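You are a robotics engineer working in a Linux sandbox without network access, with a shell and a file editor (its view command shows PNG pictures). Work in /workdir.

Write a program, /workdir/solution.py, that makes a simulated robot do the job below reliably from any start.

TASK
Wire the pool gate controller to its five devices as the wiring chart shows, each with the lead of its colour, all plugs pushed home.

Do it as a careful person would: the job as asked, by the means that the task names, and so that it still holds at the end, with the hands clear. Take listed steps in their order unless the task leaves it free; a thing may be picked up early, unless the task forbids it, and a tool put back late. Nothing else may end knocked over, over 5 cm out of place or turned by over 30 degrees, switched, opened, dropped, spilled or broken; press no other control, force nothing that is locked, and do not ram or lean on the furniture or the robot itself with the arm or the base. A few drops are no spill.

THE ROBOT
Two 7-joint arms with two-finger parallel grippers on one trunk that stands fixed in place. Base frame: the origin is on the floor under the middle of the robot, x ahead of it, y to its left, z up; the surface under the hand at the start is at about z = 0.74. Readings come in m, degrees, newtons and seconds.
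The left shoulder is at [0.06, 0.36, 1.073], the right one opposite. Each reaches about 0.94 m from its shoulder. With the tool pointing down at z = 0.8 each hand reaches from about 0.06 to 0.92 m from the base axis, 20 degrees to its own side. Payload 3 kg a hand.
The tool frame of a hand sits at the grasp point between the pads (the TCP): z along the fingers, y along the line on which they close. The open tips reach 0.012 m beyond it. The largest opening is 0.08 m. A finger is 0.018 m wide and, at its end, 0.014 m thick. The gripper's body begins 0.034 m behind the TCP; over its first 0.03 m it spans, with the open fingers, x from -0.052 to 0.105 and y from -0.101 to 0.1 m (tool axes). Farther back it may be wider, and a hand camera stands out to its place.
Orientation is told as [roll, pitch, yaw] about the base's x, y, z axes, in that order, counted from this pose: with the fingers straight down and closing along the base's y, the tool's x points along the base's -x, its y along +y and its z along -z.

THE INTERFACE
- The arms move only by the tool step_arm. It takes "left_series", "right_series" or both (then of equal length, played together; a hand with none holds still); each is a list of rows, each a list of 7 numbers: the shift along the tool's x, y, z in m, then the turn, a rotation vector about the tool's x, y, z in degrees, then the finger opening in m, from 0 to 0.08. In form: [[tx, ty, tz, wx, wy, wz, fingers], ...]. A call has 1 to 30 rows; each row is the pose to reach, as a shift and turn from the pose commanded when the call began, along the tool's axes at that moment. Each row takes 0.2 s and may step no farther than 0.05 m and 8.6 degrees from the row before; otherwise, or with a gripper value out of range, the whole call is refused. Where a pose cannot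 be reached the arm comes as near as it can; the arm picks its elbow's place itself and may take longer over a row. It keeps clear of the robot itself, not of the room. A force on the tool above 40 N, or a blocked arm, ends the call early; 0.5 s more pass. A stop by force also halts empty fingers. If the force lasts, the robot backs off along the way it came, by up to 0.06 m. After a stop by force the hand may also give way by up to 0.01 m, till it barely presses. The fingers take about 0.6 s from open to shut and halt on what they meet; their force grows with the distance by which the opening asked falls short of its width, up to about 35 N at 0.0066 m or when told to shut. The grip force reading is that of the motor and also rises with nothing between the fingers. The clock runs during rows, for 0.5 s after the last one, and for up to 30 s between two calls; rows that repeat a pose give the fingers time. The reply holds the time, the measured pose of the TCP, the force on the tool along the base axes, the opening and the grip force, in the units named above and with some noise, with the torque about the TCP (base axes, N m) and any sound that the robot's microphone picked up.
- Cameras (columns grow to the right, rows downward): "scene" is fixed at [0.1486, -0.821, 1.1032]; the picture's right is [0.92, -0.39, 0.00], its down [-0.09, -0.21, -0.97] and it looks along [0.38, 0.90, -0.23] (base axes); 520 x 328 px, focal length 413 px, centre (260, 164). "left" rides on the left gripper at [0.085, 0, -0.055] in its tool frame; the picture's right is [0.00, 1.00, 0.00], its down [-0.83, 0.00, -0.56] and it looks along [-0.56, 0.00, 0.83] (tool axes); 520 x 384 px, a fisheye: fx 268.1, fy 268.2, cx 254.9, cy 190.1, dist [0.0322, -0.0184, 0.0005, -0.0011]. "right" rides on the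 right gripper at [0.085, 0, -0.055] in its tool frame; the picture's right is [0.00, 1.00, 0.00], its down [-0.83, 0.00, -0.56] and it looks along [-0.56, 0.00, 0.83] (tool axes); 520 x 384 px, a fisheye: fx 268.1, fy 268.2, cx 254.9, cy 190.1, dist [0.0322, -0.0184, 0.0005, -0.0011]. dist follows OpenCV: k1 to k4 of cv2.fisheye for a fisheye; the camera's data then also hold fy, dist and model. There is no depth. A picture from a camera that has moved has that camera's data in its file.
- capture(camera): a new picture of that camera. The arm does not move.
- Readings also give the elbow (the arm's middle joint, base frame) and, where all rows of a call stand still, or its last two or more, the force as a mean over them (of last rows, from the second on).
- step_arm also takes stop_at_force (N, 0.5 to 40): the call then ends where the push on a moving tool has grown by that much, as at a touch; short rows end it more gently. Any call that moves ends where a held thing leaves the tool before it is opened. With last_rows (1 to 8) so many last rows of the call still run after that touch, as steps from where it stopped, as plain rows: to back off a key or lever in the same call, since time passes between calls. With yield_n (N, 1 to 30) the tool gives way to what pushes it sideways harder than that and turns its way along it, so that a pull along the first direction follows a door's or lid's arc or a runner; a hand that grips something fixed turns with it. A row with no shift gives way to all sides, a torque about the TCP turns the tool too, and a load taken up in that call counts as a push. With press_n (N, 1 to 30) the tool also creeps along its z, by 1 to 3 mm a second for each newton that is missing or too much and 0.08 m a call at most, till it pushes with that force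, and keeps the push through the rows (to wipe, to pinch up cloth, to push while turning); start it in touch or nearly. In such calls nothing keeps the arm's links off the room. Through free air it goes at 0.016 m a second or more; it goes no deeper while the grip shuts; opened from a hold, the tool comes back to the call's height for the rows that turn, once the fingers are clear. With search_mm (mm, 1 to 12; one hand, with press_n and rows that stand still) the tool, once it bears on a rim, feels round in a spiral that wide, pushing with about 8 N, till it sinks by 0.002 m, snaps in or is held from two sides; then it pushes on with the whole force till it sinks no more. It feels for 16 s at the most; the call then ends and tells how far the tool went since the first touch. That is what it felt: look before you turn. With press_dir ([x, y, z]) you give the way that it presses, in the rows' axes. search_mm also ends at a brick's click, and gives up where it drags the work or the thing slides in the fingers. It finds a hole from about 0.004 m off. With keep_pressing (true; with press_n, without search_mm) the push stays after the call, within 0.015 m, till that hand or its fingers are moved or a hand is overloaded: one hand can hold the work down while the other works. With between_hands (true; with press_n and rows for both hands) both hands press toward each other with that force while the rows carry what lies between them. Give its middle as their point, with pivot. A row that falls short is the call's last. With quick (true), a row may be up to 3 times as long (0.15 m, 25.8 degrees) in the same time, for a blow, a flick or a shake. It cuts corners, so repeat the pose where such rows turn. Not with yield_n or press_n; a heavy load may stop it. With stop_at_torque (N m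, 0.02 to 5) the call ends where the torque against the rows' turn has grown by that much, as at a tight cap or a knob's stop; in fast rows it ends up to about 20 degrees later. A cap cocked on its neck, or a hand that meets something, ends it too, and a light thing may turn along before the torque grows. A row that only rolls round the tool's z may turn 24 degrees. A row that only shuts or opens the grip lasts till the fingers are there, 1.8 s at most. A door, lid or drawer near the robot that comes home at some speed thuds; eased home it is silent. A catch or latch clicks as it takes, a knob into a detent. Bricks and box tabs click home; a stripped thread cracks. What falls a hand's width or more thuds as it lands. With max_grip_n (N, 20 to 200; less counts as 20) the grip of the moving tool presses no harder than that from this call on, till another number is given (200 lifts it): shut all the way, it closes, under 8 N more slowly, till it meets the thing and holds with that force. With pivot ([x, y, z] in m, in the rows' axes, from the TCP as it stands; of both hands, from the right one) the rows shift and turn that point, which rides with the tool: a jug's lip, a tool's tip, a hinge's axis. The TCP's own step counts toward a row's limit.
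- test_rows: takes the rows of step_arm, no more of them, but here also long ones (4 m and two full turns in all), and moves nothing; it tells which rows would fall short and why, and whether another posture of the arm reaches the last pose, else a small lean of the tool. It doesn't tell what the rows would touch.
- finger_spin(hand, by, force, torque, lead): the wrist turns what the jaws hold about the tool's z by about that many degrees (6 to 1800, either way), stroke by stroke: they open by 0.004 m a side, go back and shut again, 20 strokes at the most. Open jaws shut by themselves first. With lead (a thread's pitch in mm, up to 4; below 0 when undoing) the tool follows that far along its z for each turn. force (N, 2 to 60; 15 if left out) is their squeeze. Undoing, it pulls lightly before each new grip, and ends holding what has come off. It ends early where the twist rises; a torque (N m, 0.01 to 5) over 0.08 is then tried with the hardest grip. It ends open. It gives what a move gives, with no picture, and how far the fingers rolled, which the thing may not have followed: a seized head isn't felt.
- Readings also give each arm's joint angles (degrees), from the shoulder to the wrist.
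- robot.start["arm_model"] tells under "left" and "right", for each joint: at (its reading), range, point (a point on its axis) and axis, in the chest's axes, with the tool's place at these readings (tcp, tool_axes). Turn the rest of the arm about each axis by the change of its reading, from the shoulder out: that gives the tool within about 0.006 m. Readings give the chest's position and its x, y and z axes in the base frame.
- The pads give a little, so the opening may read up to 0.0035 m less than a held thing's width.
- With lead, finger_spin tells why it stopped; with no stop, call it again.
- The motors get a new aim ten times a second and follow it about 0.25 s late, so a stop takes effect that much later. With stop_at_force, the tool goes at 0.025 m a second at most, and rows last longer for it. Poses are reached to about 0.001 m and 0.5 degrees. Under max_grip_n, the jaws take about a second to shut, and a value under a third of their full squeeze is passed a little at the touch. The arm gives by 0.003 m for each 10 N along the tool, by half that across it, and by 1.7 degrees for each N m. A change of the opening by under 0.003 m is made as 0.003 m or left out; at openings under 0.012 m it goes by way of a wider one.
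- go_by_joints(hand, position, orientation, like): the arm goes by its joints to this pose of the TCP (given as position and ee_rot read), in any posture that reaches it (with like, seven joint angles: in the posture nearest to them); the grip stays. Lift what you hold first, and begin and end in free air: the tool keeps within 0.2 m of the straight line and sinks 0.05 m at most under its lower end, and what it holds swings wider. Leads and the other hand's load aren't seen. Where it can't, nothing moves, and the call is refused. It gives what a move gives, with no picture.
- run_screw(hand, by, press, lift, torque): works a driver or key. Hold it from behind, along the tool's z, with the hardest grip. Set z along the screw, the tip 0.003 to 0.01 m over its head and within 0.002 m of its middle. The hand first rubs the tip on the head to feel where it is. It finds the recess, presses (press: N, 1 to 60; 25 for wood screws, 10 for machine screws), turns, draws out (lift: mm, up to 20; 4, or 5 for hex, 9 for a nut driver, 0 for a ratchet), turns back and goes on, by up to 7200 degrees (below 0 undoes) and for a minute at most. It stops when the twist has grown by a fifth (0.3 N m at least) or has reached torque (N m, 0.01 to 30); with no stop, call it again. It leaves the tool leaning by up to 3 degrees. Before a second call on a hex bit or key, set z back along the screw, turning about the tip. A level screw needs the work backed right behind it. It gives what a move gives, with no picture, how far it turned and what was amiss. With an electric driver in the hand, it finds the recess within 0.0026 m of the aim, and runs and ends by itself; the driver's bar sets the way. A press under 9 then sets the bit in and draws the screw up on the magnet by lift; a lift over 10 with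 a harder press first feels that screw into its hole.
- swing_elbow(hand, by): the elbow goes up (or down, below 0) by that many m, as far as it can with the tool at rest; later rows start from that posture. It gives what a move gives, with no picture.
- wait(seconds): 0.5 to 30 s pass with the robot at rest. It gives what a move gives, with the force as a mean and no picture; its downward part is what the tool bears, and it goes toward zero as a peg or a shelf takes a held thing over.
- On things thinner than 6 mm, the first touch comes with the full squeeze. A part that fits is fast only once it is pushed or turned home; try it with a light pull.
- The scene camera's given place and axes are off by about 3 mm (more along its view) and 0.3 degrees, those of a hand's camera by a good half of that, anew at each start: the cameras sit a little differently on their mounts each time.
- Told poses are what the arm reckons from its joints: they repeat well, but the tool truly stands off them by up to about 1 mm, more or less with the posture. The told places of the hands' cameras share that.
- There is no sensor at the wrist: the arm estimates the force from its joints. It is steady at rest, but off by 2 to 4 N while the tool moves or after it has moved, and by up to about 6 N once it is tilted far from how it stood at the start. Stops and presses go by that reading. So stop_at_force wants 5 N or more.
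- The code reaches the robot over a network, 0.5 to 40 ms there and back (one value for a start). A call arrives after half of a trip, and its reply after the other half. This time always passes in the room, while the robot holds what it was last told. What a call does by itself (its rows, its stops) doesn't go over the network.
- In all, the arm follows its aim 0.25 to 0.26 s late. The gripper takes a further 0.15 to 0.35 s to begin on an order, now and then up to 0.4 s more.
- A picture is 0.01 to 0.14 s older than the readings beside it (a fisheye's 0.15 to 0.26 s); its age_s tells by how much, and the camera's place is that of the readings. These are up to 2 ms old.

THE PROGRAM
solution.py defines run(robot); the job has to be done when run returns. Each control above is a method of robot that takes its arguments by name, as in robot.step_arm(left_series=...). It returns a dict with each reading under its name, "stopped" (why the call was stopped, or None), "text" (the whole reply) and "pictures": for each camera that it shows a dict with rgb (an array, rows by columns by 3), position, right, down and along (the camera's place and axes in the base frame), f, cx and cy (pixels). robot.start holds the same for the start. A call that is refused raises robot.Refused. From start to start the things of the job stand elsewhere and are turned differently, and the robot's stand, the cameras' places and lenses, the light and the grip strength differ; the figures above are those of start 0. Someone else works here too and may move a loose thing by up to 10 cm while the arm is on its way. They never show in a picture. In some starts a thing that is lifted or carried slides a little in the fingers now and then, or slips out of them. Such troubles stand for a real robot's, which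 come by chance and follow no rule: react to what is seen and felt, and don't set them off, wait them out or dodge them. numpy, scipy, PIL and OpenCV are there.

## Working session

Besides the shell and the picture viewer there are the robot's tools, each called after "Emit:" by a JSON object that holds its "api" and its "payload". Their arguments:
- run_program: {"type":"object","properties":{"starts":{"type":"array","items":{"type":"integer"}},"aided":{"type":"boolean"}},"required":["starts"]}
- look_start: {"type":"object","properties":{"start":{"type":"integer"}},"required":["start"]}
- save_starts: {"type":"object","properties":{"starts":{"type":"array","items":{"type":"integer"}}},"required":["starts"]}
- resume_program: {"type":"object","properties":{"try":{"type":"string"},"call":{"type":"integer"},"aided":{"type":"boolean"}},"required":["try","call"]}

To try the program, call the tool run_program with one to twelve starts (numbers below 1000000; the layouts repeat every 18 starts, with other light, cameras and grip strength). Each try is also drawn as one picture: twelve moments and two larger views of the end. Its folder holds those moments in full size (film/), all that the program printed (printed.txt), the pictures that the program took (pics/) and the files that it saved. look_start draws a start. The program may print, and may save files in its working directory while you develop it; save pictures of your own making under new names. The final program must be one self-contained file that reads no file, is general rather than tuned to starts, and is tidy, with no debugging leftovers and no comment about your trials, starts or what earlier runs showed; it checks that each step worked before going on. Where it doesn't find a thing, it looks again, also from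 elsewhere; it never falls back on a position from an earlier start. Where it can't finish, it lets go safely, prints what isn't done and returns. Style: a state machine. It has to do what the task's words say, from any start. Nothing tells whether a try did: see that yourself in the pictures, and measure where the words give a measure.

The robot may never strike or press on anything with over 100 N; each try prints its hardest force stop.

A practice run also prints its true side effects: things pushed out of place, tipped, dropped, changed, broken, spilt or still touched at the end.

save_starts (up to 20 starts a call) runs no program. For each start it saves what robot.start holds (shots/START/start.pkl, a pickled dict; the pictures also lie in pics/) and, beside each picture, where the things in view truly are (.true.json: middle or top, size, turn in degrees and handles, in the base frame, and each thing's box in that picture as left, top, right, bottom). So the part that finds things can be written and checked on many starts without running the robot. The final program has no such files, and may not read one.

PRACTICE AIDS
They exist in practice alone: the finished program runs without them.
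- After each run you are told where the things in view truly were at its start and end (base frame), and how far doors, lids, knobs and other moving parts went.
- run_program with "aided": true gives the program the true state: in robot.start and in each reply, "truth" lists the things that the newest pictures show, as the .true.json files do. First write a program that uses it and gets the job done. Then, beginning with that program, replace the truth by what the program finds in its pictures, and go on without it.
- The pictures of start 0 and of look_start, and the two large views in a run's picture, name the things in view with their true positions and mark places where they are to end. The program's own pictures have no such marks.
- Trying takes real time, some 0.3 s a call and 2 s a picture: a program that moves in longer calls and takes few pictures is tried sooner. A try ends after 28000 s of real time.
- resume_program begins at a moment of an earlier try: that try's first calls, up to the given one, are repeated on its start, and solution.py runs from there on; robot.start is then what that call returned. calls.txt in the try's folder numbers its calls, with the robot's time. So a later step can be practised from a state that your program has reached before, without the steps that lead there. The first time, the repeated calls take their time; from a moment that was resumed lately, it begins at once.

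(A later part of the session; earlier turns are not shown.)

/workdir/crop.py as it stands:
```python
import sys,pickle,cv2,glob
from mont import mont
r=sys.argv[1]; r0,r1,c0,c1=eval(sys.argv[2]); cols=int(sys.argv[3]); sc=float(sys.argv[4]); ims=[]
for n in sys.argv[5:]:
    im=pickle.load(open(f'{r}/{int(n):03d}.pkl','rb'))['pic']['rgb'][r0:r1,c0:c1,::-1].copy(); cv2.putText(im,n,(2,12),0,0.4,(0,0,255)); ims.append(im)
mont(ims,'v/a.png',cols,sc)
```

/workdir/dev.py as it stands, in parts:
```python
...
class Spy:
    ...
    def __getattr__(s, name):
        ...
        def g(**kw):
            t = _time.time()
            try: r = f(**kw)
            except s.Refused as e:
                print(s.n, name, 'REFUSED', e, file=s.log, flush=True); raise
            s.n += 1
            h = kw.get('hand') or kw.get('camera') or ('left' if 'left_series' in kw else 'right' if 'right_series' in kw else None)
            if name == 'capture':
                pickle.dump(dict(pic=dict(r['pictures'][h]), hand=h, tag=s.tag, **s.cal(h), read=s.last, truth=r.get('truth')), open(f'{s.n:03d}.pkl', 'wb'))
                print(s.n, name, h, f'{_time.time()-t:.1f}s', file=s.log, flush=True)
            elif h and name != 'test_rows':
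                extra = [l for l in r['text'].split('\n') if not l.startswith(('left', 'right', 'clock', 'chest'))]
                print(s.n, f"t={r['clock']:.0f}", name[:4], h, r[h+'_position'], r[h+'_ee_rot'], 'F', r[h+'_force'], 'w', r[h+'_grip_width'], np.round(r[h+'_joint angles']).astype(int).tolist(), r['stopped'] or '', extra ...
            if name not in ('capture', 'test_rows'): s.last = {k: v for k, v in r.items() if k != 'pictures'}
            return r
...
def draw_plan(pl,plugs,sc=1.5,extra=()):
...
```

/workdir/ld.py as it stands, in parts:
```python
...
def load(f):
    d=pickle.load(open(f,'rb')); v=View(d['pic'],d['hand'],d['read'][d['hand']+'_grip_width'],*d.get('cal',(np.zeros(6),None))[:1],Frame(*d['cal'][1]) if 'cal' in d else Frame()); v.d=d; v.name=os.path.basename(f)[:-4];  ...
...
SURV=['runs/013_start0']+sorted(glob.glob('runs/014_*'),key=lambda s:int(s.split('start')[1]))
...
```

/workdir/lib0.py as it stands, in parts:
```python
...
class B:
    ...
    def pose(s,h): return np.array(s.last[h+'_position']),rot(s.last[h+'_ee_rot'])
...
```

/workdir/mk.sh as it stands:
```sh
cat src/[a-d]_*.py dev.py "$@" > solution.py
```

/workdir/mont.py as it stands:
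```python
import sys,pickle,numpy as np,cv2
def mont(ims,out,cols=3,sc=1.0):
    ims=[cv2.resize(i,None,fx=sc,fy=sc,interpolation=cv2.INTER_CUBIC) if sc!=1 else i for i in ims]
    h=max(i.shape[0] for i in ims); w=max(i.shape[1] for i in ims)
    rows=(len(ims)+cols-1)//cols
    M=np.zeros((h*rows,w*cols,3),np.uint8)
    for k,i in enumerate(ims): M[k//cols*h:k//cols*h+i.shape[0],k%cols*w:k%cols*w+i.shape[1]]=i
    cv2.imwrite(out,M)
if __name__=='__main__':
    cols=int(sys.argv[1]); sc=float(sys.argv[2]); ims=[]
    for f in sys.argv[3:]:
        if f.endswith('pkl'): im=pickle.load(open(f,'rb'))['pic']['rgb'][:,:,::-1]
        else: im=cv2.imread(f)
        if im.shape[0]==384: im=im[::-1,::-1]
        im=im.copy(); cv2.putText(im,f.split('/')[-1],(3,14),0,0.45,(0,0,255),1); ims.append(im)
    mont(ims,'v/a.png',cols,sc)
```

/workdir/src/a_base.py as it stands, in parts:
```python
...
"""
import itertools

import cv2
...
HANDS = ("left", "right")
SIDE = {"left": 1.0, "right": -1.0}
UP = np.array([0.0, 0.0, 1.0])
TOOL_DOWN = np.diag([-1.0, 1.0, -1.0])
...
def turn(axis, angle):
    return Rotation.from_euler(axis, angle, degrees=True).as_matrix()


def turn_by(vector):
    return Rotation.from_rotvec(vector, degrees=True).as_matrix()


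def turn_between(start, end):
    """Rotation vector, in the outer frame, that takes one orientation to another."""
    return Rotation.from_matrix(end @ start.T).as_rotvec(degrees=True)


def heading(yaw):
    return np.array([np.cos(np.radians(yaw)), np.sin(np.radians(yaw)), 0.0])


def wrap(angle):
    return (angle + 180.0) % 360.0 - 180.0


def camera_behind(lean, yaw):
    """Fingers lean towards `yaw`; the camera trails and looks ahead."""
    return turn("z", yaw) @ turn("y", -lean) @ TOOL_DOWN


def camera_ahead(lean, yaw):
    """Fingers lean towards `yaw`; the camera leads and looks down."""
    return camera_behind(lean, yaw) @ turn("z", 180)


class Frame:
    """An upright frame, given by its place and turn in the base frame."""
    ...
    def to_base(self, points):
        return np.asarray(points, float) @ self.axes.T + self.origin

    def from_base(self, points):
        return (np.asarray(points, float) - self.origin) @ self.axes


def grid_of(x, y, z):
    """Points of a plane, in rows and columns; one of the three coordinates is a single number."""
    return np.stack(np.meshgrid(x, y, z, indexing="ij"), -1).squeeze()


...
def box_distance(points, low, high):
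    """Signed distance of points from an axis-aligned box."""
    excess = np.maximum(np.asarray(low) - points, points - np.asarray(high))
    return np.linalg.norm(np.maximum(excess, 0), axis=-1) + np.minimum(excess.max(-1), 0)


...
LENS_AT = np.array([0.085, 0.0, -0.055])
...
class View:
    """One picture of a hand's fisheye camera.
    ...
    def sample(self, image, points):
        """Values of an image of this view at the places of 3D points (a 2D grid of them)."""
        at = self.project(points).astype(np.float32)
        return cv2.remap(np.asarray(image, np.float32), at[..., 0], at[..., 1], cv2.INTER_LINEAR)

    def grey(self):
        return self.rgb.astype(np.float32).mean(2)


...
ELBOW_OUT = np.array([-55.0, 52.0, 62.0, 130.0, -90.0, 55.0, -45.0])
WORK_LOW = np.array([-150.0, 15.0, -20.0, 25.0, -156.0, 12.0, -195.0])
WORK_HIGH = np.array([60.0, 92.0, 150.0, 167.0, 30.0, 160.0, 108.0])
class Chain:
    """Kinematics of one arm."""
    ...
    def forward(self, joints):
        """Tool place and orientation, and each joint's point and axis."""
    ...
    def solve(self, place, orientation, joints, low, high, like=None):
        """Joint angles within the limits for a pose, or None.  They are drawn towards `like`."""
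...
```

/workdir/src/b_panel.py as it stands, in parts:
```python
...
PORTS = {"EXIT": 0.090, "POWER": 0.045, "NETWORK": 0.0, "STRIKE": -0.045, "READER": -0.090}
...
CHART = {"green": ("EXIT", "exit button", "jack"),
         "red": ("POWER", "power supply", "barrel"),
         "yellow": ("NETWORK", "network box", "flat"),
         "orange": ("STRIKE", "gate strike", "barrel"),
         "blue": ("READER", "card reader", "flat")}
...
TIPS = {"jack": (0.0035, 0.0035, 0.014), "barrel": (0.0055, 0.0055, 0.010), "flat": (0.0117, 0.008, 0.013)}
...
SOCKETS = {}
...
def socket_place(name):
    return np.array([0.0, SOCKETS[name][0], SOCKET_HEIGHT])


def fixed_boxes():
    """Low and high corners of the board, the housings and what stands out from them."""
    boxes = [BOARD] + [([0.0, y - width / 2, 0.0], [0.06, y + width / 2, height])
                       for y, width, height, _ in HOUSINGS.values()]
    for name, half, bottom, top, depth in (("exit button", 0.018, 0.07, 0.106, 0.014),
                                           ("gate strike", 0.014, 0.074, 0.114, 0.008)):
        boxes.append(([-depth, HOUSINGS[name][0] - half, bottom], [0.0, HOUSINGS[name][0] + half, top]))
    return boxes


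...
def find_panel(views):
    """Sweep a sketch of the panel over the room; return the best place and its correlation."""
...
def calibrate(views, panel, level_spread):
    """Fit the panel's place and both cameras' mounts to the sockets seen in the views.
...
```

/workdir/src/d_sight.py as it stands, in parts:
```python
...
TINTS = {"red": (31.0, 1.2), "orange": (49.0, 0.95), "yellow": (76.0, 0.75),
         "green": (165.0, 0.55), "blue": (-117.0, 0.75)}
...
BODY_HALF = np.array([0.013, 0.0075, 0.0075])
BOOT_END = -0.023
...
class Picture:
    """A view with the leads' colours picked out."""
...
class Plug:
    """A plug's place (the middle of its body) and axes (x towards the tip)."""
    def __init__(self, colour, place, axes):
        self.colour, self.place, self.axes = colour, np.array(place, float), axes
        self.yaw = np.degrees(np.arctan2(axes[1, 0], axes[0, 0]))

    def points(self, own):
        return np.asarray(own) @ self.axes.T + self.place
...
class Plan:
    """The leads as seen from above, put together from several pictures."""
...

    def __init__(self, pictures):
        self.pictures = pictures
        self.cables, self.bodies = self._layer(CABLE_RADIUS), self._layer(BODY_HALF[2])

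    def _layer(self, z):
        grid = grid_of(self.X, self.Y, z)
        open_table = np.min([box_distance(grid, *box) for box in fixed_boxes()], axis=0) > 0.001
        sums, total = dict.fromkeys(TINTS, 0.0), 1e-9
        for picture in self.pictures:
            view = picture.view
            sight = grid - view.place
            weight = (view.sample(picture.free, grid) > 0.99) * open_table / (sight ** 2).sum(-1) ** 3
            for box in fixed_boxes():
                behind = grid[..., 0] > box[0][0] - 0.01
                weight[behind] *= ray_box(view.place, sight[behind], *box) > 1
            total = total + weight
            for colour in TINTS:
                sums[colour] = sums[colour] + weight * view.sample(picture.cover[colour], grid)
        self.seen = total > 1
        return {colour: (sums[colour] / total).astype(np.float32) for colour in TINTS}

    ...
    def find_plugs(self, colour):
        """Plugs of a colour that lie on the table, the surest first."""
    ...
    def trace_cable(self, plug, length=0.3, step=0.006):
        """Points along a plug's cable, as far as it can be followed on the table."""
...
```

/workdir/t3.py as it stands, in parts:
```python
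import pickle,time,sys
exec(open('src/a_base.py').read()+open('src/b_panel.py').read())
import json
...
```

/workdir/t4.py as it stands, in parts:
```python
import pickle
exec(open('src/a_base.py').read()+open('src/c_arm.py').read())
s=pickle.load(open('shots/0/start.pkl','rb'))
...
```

View /workdir/v/a.png

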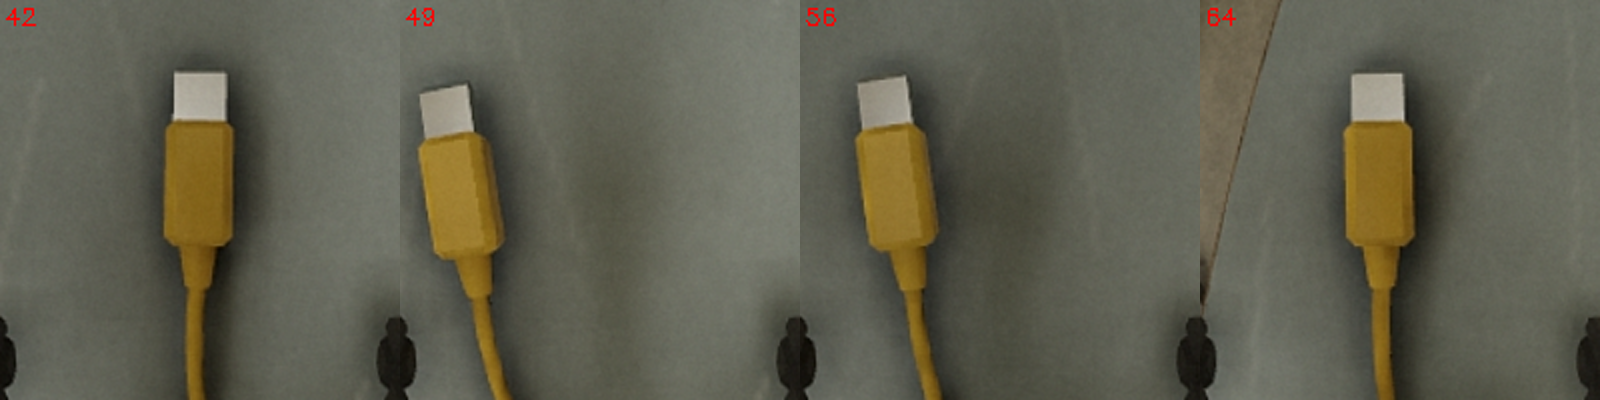

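```bash
cd /workdir; cat runs/016_start2/printed.txt; sed -n 38,70p runs/016_start2/log.txt | cut -c1-200
```

```text
[ 7.041e-01 -6.000e-04  7.398e-01] 0.06 28
pick 0.0142
insert gate strike [11.   0.8  0.3] ['the right tool went since the first touch: [0.0076, 0.0, 0.0006]', 'heard: snap']
pick 0.0141
insert exit button [15.6  0.9  1. ] ['the right tool went since the first touch: [0.0102, 0.0, 0.001]', 'heard: snap']
pinch [-0.07402911  0.21098015  0.00744852] [-0.07174046  0.15865574  0.0022    ] 0.0021
51 t=65 step left [0.4337, 0.3591, 0.777] [0.1, 34.9, -84.0] F [0.6, 0.5, -1.3] w 0.08 [-52, 36, 58, 145, -80, 67, -11]   2.9s
52 t=66 step left [0.4341, 0.3595, 0.8167] [0.1, 34.9, -84.1] F [-1.2, -1.3, -1.9] w 0.08 [-58, 30, 67, 148, -73, 66, -16]   0.3s
53 t=67 go_b left [0.5002, 0.333, 0.7737] [-0.3, 35.0, -84.4] F [-2.1, -0.9, -0.1] w 0.08 [-44, 44, 56, 132, -78, 73, -15]   0.5s
54 t=68 step left [0.5002, 0.333, 0.7735] [0.0, 35.0, -84.1] F [-1.5, -0.1, 0.3] w 0.08 [-44, 44, 56, 132, -78, 73, -14]   0.4s
56 capture left 0.9s
57 t=71 step left [0.5002, 0.3329, 0.7735] [0.0, 35.0, -84.1] F [-1.6, -0.2, 0.1] w 0.0 [-44, 44, 56, 132, -78, 73, -14]   0.9s
58 t=72 step left [0.4776, 0.369, 0.77] [0.1, 35.0, -75.8] F [-2.7, -2.1, 3.0] w 0.0 [-49, 42, 55, 135, -76, 72, -11]   0.9s
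59 t=75 step left [0.4563, 0.3637, 0.7704] [0.2, 35.0, -75.8] F [0.1, -0.8, -1.8] w 0.0 [-50, 41, 56, 139, -76, 70, -9]   2.1s
60 t=75 step left [0.4565, 0.3637, 0.8103] [0.2, 35.0, -75.8] F [-1.6, -0.4, -0.8] w 0.0 [-55, 35, 63, 141, -71, 70, -13]   0.6s
61 t=76 go_b left [0.4824, 0.3305, 0.7738] [0.1, 35.1, -75.8] F [-0.4, -0.9, 0.0] w 0.0 [-44, 44, 56, 133, -73, 74, -9]   0.5s
62 t=78 step left [0.4823, 0.3307, 0.7738] [0.1, 35.1, -75.8] F [-0.3, -0.1, -0.3] w 0.0799 [-44, 44, 56, 133, -73, 73, -9]   0.6s
64 capture left 1.0s
65 t=81 go_b left [0.5783, 0.3496, 0.941] [0.0, 9.9, 0.1] F [-0.2, 1.5, -2.3] w 0.0799 [-69, 32, 75, 123, -34, 64, 26]   0.8s
66 t=83 go_b right [0.5723, -0.2808, 0.7729] [0.1, 35.1, 89.0] F [-0.5, 0.7, 0.4] w 0.08 [-32, 51, 53, 118, -78, 77, -21]   1.2s
67 t=84 step right [0.5723, -0.2809, 0.773] [0.0, 35.0, 88.9] F [-0.5, 0.6, 0.3] w 0.08 [-32, 51, 53, 118, -78, 77, -21]   0.4s
69 capture right 1.1s
70 t=86 step right [0.5714, -0.3115, 0.7905] [-0.2, 34.9, 88.4] F [1.3, -1.0, -0.5] w 0.0275 [-37, 47, 54, 121, -77, 75, -23]   0.6s
71 t=87 step right [0.5718, -0.3108, 0.7607] [-0.1, 35.1, 88.2] F [-0.8, -0.7, 0.7] w 0.0275 [-35, 51, 51, 119, -80, 75, -21]   0.6s
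72 t=89 step right [0.5716, -0.3108, 0.7606] [-0.1, 35.0, 88.3] F [-0.3, -0.8, 0.6] w 0.0142 [-35, 51, 51, 119, -80, 75, -21]   0.8s
73 t=90 step right [0.5711, -0.3112, 0.8207] [-0.1, 35.0, 88.3] F [-0.5, -1.0, 0.6] w 0.0142 [-39, 44, 57, 122, -74, 76, -25]   1.3s
74 t=94 step right [0.6537, -0.296, 0.8027] [-0.2, 35.0, 179.8] F [-0.4, -0.3, 0.6] w 0.0142 [-49, 49, 50, 121, -122, 27, -85]   5.4s
76 capture right 0.9s
77 t=96 step right [0.6691, -0.2956, 0.803] [-0.2, 35.0, 179.7] F [-1.2, 0.4, 0.0] w 0.0142 [-48, 51, 50, 118, -120, 27, -88]   1.3s
78 t=100 step right [0.6844, -0.2948, 0.8036] [0.1, 33.3, -179.8] F [-2.8, -1.2, 1.1] w 0.0141 [-46, 51, 49, 115, -114, 26, -94] stopped in row 5 (right hand): it sank and bears again, or is held from
79 t=101 step right [0.6852, -0.2949, 0.8028] [0.1, 33.3, -179.8] F [-0.5, -0.3, 0.2] w 0.0251 [-46, 52, 48, 115, -114, 26, -94]   1.0s
80 t=102 step right [0.6353, -0.2944, 0.8529] [0.1, 33.3, -179.8] F [0.7, -1.0, -0.5] w 0.0251 [-53, 40, 54, 127, -111, 24, -90]   0.4s
82 capture right 1.0s
83 t=104 step right [0.5956, -0.2955, 0.9129] [0.0, 33.3, -180.0] F [-0.2, -1.5, -1.3] w 0.0251 [-62, 23, 61, 136, -100, 16, -94]   0.4s
84 t=107 go_b right [0.5126, -0.3279, 0.7734] [0.0, 34.9, 94.9] F [0.0, -1.0, 2.5] w 0.0251 [-43, 44, 55, 133, -84, 70, -20]   1.1s
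85 t=108 step right [0.5125, -0.3278, 0.7734] [0.0, 34.9, 94.9] F [0.0, -1.0, 2.5] w 0.0799 [-43, 44, 55, 133, -84, 70, -20]   0.8s
87 capture right 0.9s
88 t=111 step right [0.5149, -0.3577, 0.7907] [-0.1, 34.9, 94.4] F [-2.3, -0.8, -0.1] w 0.0276 [-48, 39, 56, 135, -83, 68, -24]   0.6s
89 t=112 step right [0.5144, -0.3577, 0.7603] [-0.1, 34.9, 94.4] F [-0.9, -0.3, 1.7] w 0.0276 [-45, 44, 53, 134, -88, 68, -21]   0.4s
```

```bash
cd /workdir; cat t10.py; ls shots; ls runs/016_start2/*.png; python - <<'E'
from ld import *
PP=pickle.load(open('pp.pkl','rb')); print(type(PP), len(PP)); 
k=list(PP)[0] if isinstance(PP,dict) else 0
print(k, str(PP[k])[:300])
E
```

```text
from ld import *
PP=pickle.load(open('pp.pkl','rb')); ims=[]; E=[]
for r in SURV:
    V=views(r); P,M,n=calibrate(V[2:],Frame(*PP[r]),0.0003)
    for v in V: v.settle(M[v.hand],P)
    t=time.time(); pl=Plan([Picture(v) for v in eval(sys.argv[1])]); t1=time.time()
    plugs=[p for c in TINTS for p in pl.find_plugs(c)]; t2=time.time()
    for p in plugs: p.cable=pl.trace_cable(p)
    t3=time.time(); bad=[]
    for c,q,yaw,tilt in truth_plugs(V,P):
        p=min([p for p in plugs if p.colour==c],key=lambda p:np.linalg.norm(p.place-q),default=None)
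        if p is None: bad.append(c); continue
        e=np.r_[(p.place-q)@turn('z',yaw)*1000,wrap(p.yaw-yaw)]
        if np.abs(e).max()>5: bad.append((c,e.round()))
        else: E.append(e)
    print(r[-7:],len(plugs),bad,np.round([t1-t,t2-t1,t3-t2],1))
    ims.append(label(draw_plan(pl,plugs,1.1),r))
print(np.mean(E,0).round(2),np.std(E,0).round(2))
mont(ims,'v/a.png',2)
0
1
10
11
12
13
14
15
16
17
18
19
2
20
21
22
23
24
25
26
27
28
29
3
30
31
32
33
34
35
4
44
5
6
62
7
8
9
runs/016_start2/film.png
runs/016_start2/plan00.png
runs/016_start2/plan01.png
runs/016_start2/plan02.png
<class 'dict'> 13
runs/013_start0 (np.float64(0.6064764107941878), np.float64(0.049997258468275636), np.float64(0.74), np.float64(0.6000000000000001))
```

```bash
cd /workdir; python crop.py runs/016_start2 "(0,384,0,520)" 3 1 114 118 122; python - <<'E'
import cv2,numpy as np,glob
a=cv2.imread('/workdir/v/a.png'); f=sorted(glob.glob('/workdir/runs/016_start2/plan*.png')); b=np.hstack([cv2.imread(x) for x in f[-2:]])
W=max(a.shape[1],b.shape[1]); o=np.zeros((a.shape[0]+b.shape[0],W,3),np.uint8); o[:a.shape[0],:a.shape[1]]=a; o[a.shape[0]:,:b.shape[1]]=b; cv2.imwrite('/workdir/v/b.png',o)
E
```

```text
(no output)
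```

View /workdir/v/b.png

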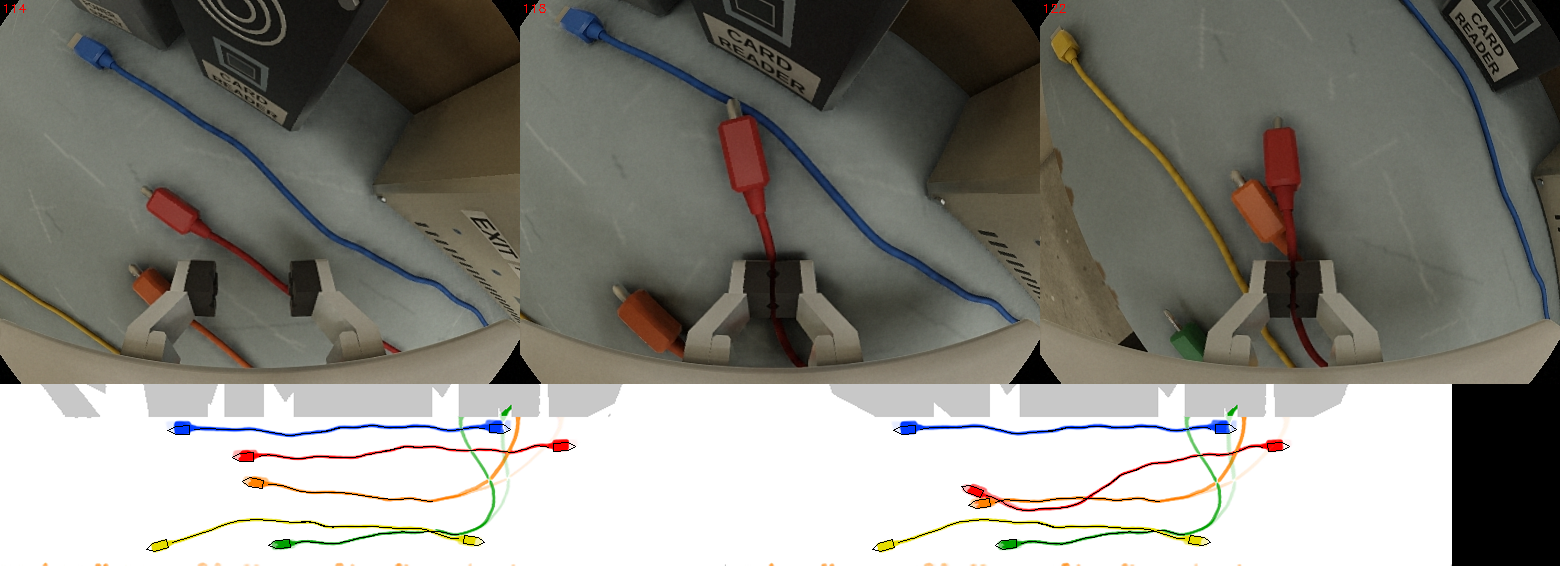

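```bash
cd /workdir; python - <<'E'
from ld import *
import json
t=json.load(open(glob.glob('shots/0/pics/*scene*.true.json')[0])); 
print(type(t), str(t)[:700])
E
python t10.py "[V[2],V[4],V[5],V[7]]" | tail -14
```

```text
<class 'dict'> {'time_s': 0.0, 'things': [{'name': 'blue gate lead', 'centre': [0.571, 0.082, 0.743], 'corners': [[0.549, -0.18, 0.748], [0.549, -0.18, 0.748], [0.591, 0.345, 0.747], [0.591, 0.345, 0.747]], 'top_z': 0.748, 'box': [247, 188, 322, 258]}, {'name': 'blue plug', 'centre': [0.593, 0.368, 0.747], 'size': [0.015, 0.015, 0.051], 'yaw': -5.0, 'tilt': 90, 'foot_top_z': [0.74, 0.755], 'box': [242, 184, 249, 190]}, {'name': 'blue plug', 'centre': [0.548, -0.204, 0.748], 'size': [0.015, 0.015, 0.051], 'yaw': 178.0, 'tilt': 90, 'foot_top_z': [0.74, 0.755], 'box': [321, 257, 339, 272]}, {'name': 'red gate lead', 'centre': [0.504, 0.004, 0.744], 'corners': [[0.49, -0.259, 0.747], [0.49, -0.259, 0.747], [0.
_start0 9 [('green', array([-572.,   -4.,    0.,  177.]))] [0.7 0.3 0.4]
_start1 10 [] [0.7 0.3 0.4]
_start2 9 [('yellow', array([-568.,  -61.,   -1., -172.]))] [0.7 0.3 0.4]
_start3 11 [] [0.7 0.4 0.5]
_start4 10 [] [0.7 0.3 0.4]
_start5 9 [('green', array([-572.,    4.,    1.,  172.]))] [0.6 0.3 0.4]
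_start6 9 [('blue', array([ -1.,   2.,   0., -41.])), ('green', array([-574.,    2.,    1.,  180.]))] [0.7 0.3 0.4]
_start7 10 [] [0.7 0.3 0.4]
_start9 9 [('green', array([-573.,    3.,    1.,  178.]))] [0.7 0.3 0.4]
start10 9 [('green', array([-572.,   -4.,    0., -177.]))] [0.7 0.3 0.4]
start11 9 [('yellow', array([-571.,   -3.,   -0., -180.]))] [0.7 0.3 0.4]
start12 10 [] [0.7 0.3 0.4]
start26 9 [('green', array([-572.,   -2.,    0.,  178.]))] [0.7 0.3 0.4]
[-0.83  0.11  0.26 -0.01] [0.91 0.87 0.45 0.95]
```

View /workdir/v/a.png

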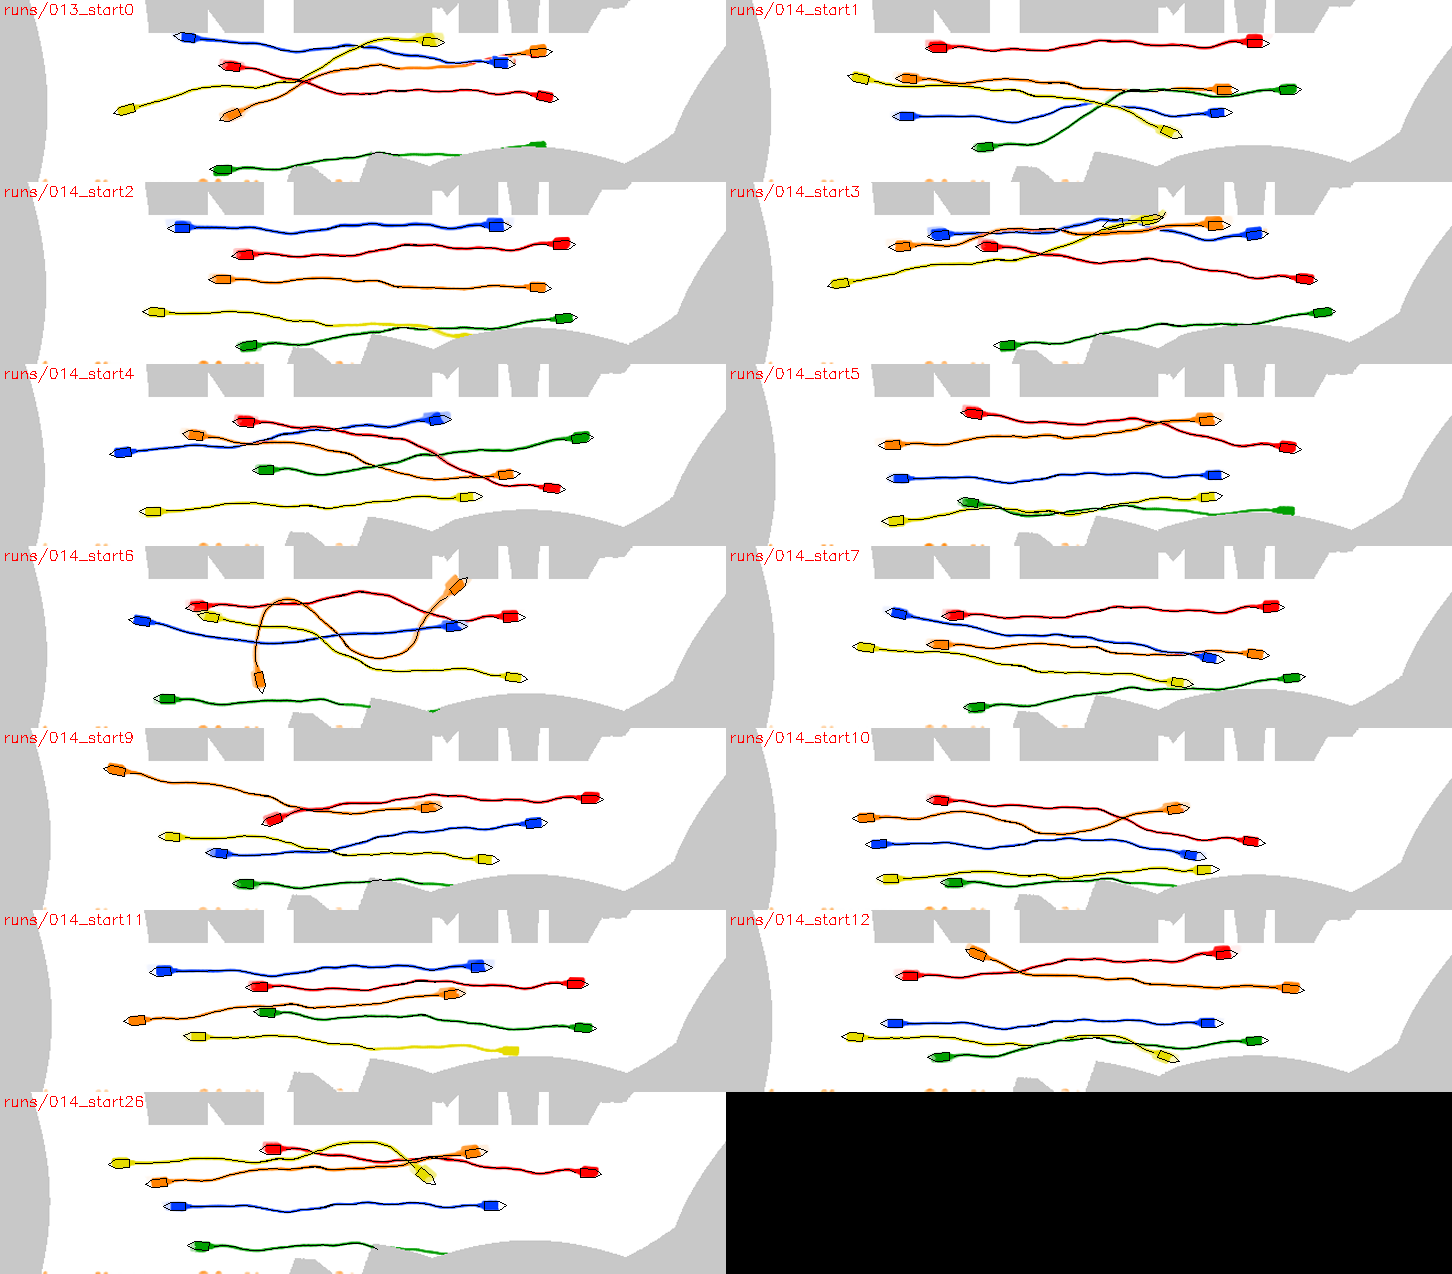

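```bash
cd /workdir; cat e2.py | head -30; python - <<'E'
import json,glob
t=json.load(open(glob.glob('shots/2/pics/*scene*.true.json')[0]))
for x in t['things']:
    if 'lead' not in x['name'] and 'plug' not in x['name']: print({k:v for k,v in x.items() if k!='box'})
E
grep -h "heard\|stopped" runs/016_start2/log.txt | cut -c100-520 | head -4; grep -n "" runs/016_start2/calls.txt | head -3
```

```text
def run(robot):
    x=X(robot); x.survey('left')
    for h,a in x.A.items():
        s=a.side; f=camera_ahead(35,0)
        for d in (0.11,0.2):
            a.swing(np.array([-0.1,0.152*s,0.16]),f); a.grip(0)
            a.glide((np.array([-0.002,0.152*s,0.05]),f),(np.array([-0.002,0.152*s,0.022]),f))
            if d<0.15:
                a.glide((np.array([-0.002,0.152*s,0.008]),f),stop_at_force=6,stride=0.004); print('touch',a.place,a.reply['stopped'],a.read('force'))
            a.glide((np.array([-0.002,0.152*s,0.0162]),f))
            a.glide((np.array([-d,0.152*s,0.0162]),f),stride=0.02)
            a.glide((np.array([-d+0.01,0.152*s,0.03]),f),(np.array([-d,0.152*s,0.16]),f),opening=0.0); a.grip(0.08)
            x.survey(h)
, 51, 49, 115, -114, 26, -94] stopped in row 5 (right hand): it sank and bears again, or is held from two sides; the commanded pose is now the measured one ['the right tool went since the first touch: [0.0076, 0.0, 0.0006]', 'heard: snap', 'stopped in row 5 (right hand): it sank and bears again, or is held from two sides; the commanded pose is now the measured one'] 5.2s
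, 54, 51, 114, -111, 33, -90] stopped in row 5 (right hand): it sank and bears again, or is held from two sides; the commanded pose is now the measured one ['the right tool went since the first touch: [0.0102, 0.0, 0.001]', 'heard: snap', 'stopped in row 5 (right hand): it sank and bears again, or is held from two sides; the commanded pose is now the measured one'] 5.5s
1:1 1.3 s step_arm
2:2 3.0 s step_arm
3:3 4.0 s wait
```

```bash
cd /workdir; python - <<'E'
import re
def sub(f,a,b,n=1):
    s=open(f).read(); assert s.count(a)>=1,(f,a); open(f,'w').write(s.replace(a,b) if n==0 else s.replace(a,b,n))
sub('src/a_base.py','import itertools\n','import collections\nimport functools\nimport itertools\n')
sub('src/a_base.py','def camera_ahead','@functools.lru_cache(maxsize=None)\ndef camera_ahead')
sub('src/b_panel.py','def fixed_boxes():\n    """Low and high corners of the board, the housings and what stands out from them."""','def fixed_boxes(seated=()):\n    """Low and high corners of the board, the housings and what stands out from them."""')
sub('src/b_panel.py','''top]))
    return boxes''','''top]))
    return boxes + [(socket_place(name) - [0.048, 0.008, 0.008], socket_place(name) + [0.0, 0.008, 0.008])
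                    for name in seated]''')
sub('src/d_sight.py','''    def __init__(self, pictures):
        self.pictures = pictures
''','''    def __init__(self, pictures, seated):
        self.pictures, self.boxes = pictures, fixed_boxes(seated)
''')
sub('src/d_sight.py','for box in fixed_boxes()]','for box in self.boxes]')
sub('src/d_sight.py','for box in fixed_boxes():','for box in self.boxes:')
sub('src/d_sight.py','''        self.yaw = np.degrees(np.arctan2(axes[1, 0], axes[0, 0]))
''','''        self.yaw = np.degrees(np.arctan2(axes[1, 0], axes[0, 0]))
        self.cable, self.socket = None, None
''')
E
cat > src/c_arm.py <<'E'


class Trouble(Exception):
    """A move did not go as planned."""


class Arm:
    """Moves one hand and keeps track of the pose last commanded."""

    def __init__(self, robot, hand):
        self.robot, self.hand, self.side = robot, hand, SIDE[hand]
        self.reply, self.frame, self.heard = robot.start, Frame(), set()
        self.opening = min(0.08, self.read("grip_width"))
        self.place, self.facing = self.measured()
        self.settle(np.zeros(6), self.frame)

    def settle(self, mount, frame):
        """Work in `frame` from now on, with this correction for the camera's mount."""
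        self.place = frame.from_base(self.frame.to_base(self.place))
        self.facing = frame.axes.T @ self.frame.axes @ self.facing
        self.mount, self.frame, self.chain = mount, frame, Chain(self.robot.start, self.hand, frame)
        self._reachable = {}

    def read(self, name):
        return self.reply[f"{self.hand}_{name}"]

    def measured(self):
        return (self.frame.from_base(self.read("position")),
                self.frame.axes.T @ turn("xyz", self.read("ee_rot")) @ TOOL_DOWN)

    def posture(self, place, facing):
        """Working joint angles for a pose, or None if it is out of reach."""
        for wrist in (0.0, 90.0, -90.0):
            joints = self.chain.solve(place, facing, ELBOW_OUT + np.eye(7)[6] * wrist, WORK_LOW, WORK_HIGH, ELBOW_OUT)
            if joints is not None:
                return joints
        return None

    def reaches(self, place, facing):
        key = tuple(np.round(np.r_[place / 0.02, facing[:, 1:].ravel() / 0.12]).astype(int))
        if key not in self._reachable:
            self._reachable[key] = self.posture(place, facing) is not None
        return self._reachable[key]

    def swing(self, place, facing, joints=None, splits=3):
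        """Go to a pose in free air by the joints, keeping near the straight line."""
        joints = self.posture(place, facing) if joints is None else joints
        if joints is None:
            return self.glide((place, facing))
        now, line = np.array(self.read("joint angles")), place - self.place
        way = np.array([self.chain.forward(q)[0] for q in np.linspace(now, joints, 9)]) - self.place
        share = np.clip(way @ line / max(line @ line, 1e-9), 0, 1)
        if splits and np.linalg.norm(way - share[:, None] * line, axis=1).max() > 0.03:
            middle, (low, high) = self.place + line / 2, self.chain.limits.T
            between = self.chain.forward((now + joints) / 2)[1]
            halfway = self.chain.solve(middle, between, (now + joints) / 2, low + 4, high - 4)
            if halfway is not None:
                return (self.swing(middle, between, halfway, splits - 1)
                        and self.swing(place, facing, joints, splits - 1))
        angles = Rotation.from_matrix(self.frame.axes @ facing @ TOOL_DOWN).as_euler("xyz", degrees=True)
        try:
            self.reply = self._call("go_by_joints", hand=self.hand, position=self.frame.to_base(place).tolist(),
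                                    orientation=angles.tolist(), like=joints.tolist())
        except self.robot.Refused:
            return self.glide((place, facing))
        return self._arrived(place, facing)

    def glide(self, *poses, stride=0.04, twist=7.0, opening=None, hold=0, **options):
        """Go straight through (place, orientation) poses; tell whether the last was reached."""
        self.opening = self.opening if opening is None else opening
        path = [(self.place, self.facing)]
        for place, facing in poses:
            begin, first = path[-1]
            shift, spin = place - begin, turn_between(first, facing)
            count = int(np.ceil(max(np.linalg.norm(shift) / stride, np.linalg.norm(spin) / twist, 1)))
            path += [(begin + shift * k / count, turn_by(spin * k / count) @ first) for k in range(1, count + 1)]
        path = path[1:] + path[-1:] * hold
        for part in (path[k:k + 30] for k in range(0, len(path), 30)):
            rows = [np.r_[(place - self.place) @ self.facing, turn_between(self.facing, facing) @ self.facing,
                          self.opening].tolist() for place, facing in part]
            self.reply = self._call("step_arm", **{f"{self.hand}_series": rows}, **options)
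            if not self._arrived(*part[-1], pressed="press_n" in options):
                return False
        return True

    def shift(self, by, **options):
        return self.glide((self.place + by, self.facing), **options)

    def grip(self, opening):
        self.glide(opening=opening, hold=2)
        return self.read("grip_width")

    def press(self, direction, force, **options):
        self.glide(hold=5, press_n=force, press_dir=(direction @ self.facing).tolist(), **options)

    def look(self):
        self.reply = self._call("wait", seconds=0.5)
        self.place, self.facing = self.measured()
        picture = self._call("capture", camera=self.hand)["pictures"][self.hand]
        return View(picture, self.hand, self.read("grip_width"), self.mount, self.frame)

    def _call(self, control, **arguments):
        reply = getattr(self.robot, control)(**arguments)
        for line in reply.get("text", "").splitlines():
            if line.startswith("heard"):
                self.heard |= {sound for sound in ("snap", "pop") if sound in line}
        return reply

    def _arrived(self, place, facing, pressed=False):
        at, now = self.measured()
        there = (not self.reply["stopped"] and np.linalg.norm(at - place) < 0.004
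                 and np.linalg.norm(turn_between(now, facing)) < 3)
        self.place, self.facing = (place, facing) if there and not pressed else (at, now)
        return there


def camera_at(eye, facing):
    """Tool pose that puts the camera at `eye`."""
    return eye - facing @ LENS_AT, facing


def outlook(y, height=0.27):
    """Tool pose from which the camera sees the table from its edge to the panel."""
    return camera_at(np.array([-0.2, y, height]), camera_behind(-10, 0))
E
cat >> src/d_sight.py <<'E'


def tip_is_level(picture, plug):
    """Whether a flat tip shows its wide side to a camera above it."""
    width, height, length = TIPS["flat"]
    across = np.arange(-45, 46) * 0.0002

    def edge_strength(wide, high):
        face = plug.points(grid_of(BODY_HALF[0] + length * np.linspace(0.25, 0.8, 8), across, high / 2))
        slope = np.abs(np.gradient(picture.view.sample(picture.view.grey(), face).mean(0)))
        shifts = np.arange(-3, 4) * 0.0002
        return np.sqrt(np.interp(shifts - wide / 2, across, slope) * np.interp(shifts + wide / 2, across, slope)).max()

    return edge_strength(width, height) > 0.7 * edge_strength(height, width)
E
cat > src/e_plan.py <<'E'


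# --------------------------------------------------------- choosing a hold

WORK_LEAN = 35.0
WORK_FACING = camera_ahead(WORK_LEAN, 0)
GRIP_BACK = 0.008
SHORT_REACH = 0.085
LEAD_SPAN = 0.46
LAY_RISE = 0.035


def block(low, high):
    """Points that fill a box given in mm."""
    return grid_of(*(np.linspace(a, b, (b - a) // 13 + 2) for a, b in zip(low, high))).reshape(-1, 3) / 1000


# The hand in the tool's axes: body, motor, camera and wrist, and one finger from its pad outwards.
HAND_POINTS = np.vstack([block((-21, -101, -100), (21, 101, -34)), block((-52, -16, -85), (-21, 16, -46)),
                         block((21, -16, -85), (105, 16, -62)), block((78, -16, -85), (105, 16, -49))]
                        + [[radius * heading(yaw) - back * UP for yaw in range(0, 360, 15)]
                           for back, radius in ((0.11, 0.09), (0.15, 0.09), (0.2, 0.07), (0.26, 0.07))])
FINGER_POINTS = np.array([[x, y * thickness, z] for x in (-9, 0, 9) for y in (0, 0.5, 1) for z, thickness in
                          ((12, 14), (4, 14), (-4, 15), (-12, 18), (-23, 23), (-34, 26))]) / 1000


@functools.lru_cache(maxsize=None)
def finger_points(opening):
    finger = FINGER_POINTS + [0.0, opening / 2, 0.0]
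    return np.vstack([finger, finger * [1, -1, 1]])


def tcp_height(lean, gap):
    """Height of the TCP at which the fingertips are `gap` over the table."""
    return gap + 0.012 * np.cos(np.radians(lean)) + 0.009 * np.sin(np.radians(lean))


class Relief:
    """Heights of the fixed things and the seated plugs, widened by a margin."""

    PITCH = 0.002
    X, Y = np.arange(-0.1, 0.08, PITCH), np.arange(-0.46, 0.46, PITCH)

    def __init__(self, seated, margin=0.005):
        self.height = np.zeros((len(self.X), len(self.Y)))
        for low, high in fixed_boxes(seated):
            inside = np.outer((self.X > low[0] - margin) & (self.X < high[0] + margin),
                              (self.Y > low[1] - margin) & (self.Y < high[1] + margin))
            self.height = np.maximum(self.height, inside * (high[2] + margin))

    def admits(self, place, facing, opening):
        """Whether the hand can come straight down to a pose."""
        points = np.vstack([HAND_POINTS, finger_points(opening)]) @ facing.T + place
        cells = np.round((points[:, :2] - [self.X[0], self.Y[0]]) / self.PITCH).astype(int)
        return (points[:, 2] > self.height[tuple(np.clip(cells, 0, np.subtract(self.height.shape, 1)).T)]).all()


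class Hold:
    """A way to take a lead, `reach` behind the middle of a plug's body.

    The jaws come down turned by `skew` from the lead, which lines up with
    them as they shut; with a skew near 180 the plug points back under the hand.
    """

    def __init__(self, plug, point, along, reach, skew, lean, gap, opening, cost):
        self.plug, self.reach, self.lean, self.gap, self.opening, self.cost = plug, reach, lean, gap, opening, cost
        self.yaw, self.backwards = round(wrap(along + skew)), abs(skew) > 90
        self.place, self.facing = np.r_[point[:2], tcp_height(lean, gap)], camera_ahead(lean, self.yaw)
        self.on_body = reach < BODY_HALF[0]
        self.arm = None

    def laying(self, place, yaw):
        """The hand's pose when the plug it holds lies at a place."""
        return (np.r_[(place - self.reach * heading(yaw))[:2], self.place[2]],
                camera_ahead(self.lean, yaw + 180 * self.backwards))


def opening_for(width, span, skew, play):
    """Opening that passes a thing lying askew between jaws which come down `span` along it."""
    slant = np.radians(min(abs(skew), abs(180 - abs(skew))))
    return round(width / np.cos(slant) + span * np.tan(slant) + 2 * play, 3)


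def body_holds(plug, reaches, leans, ways):
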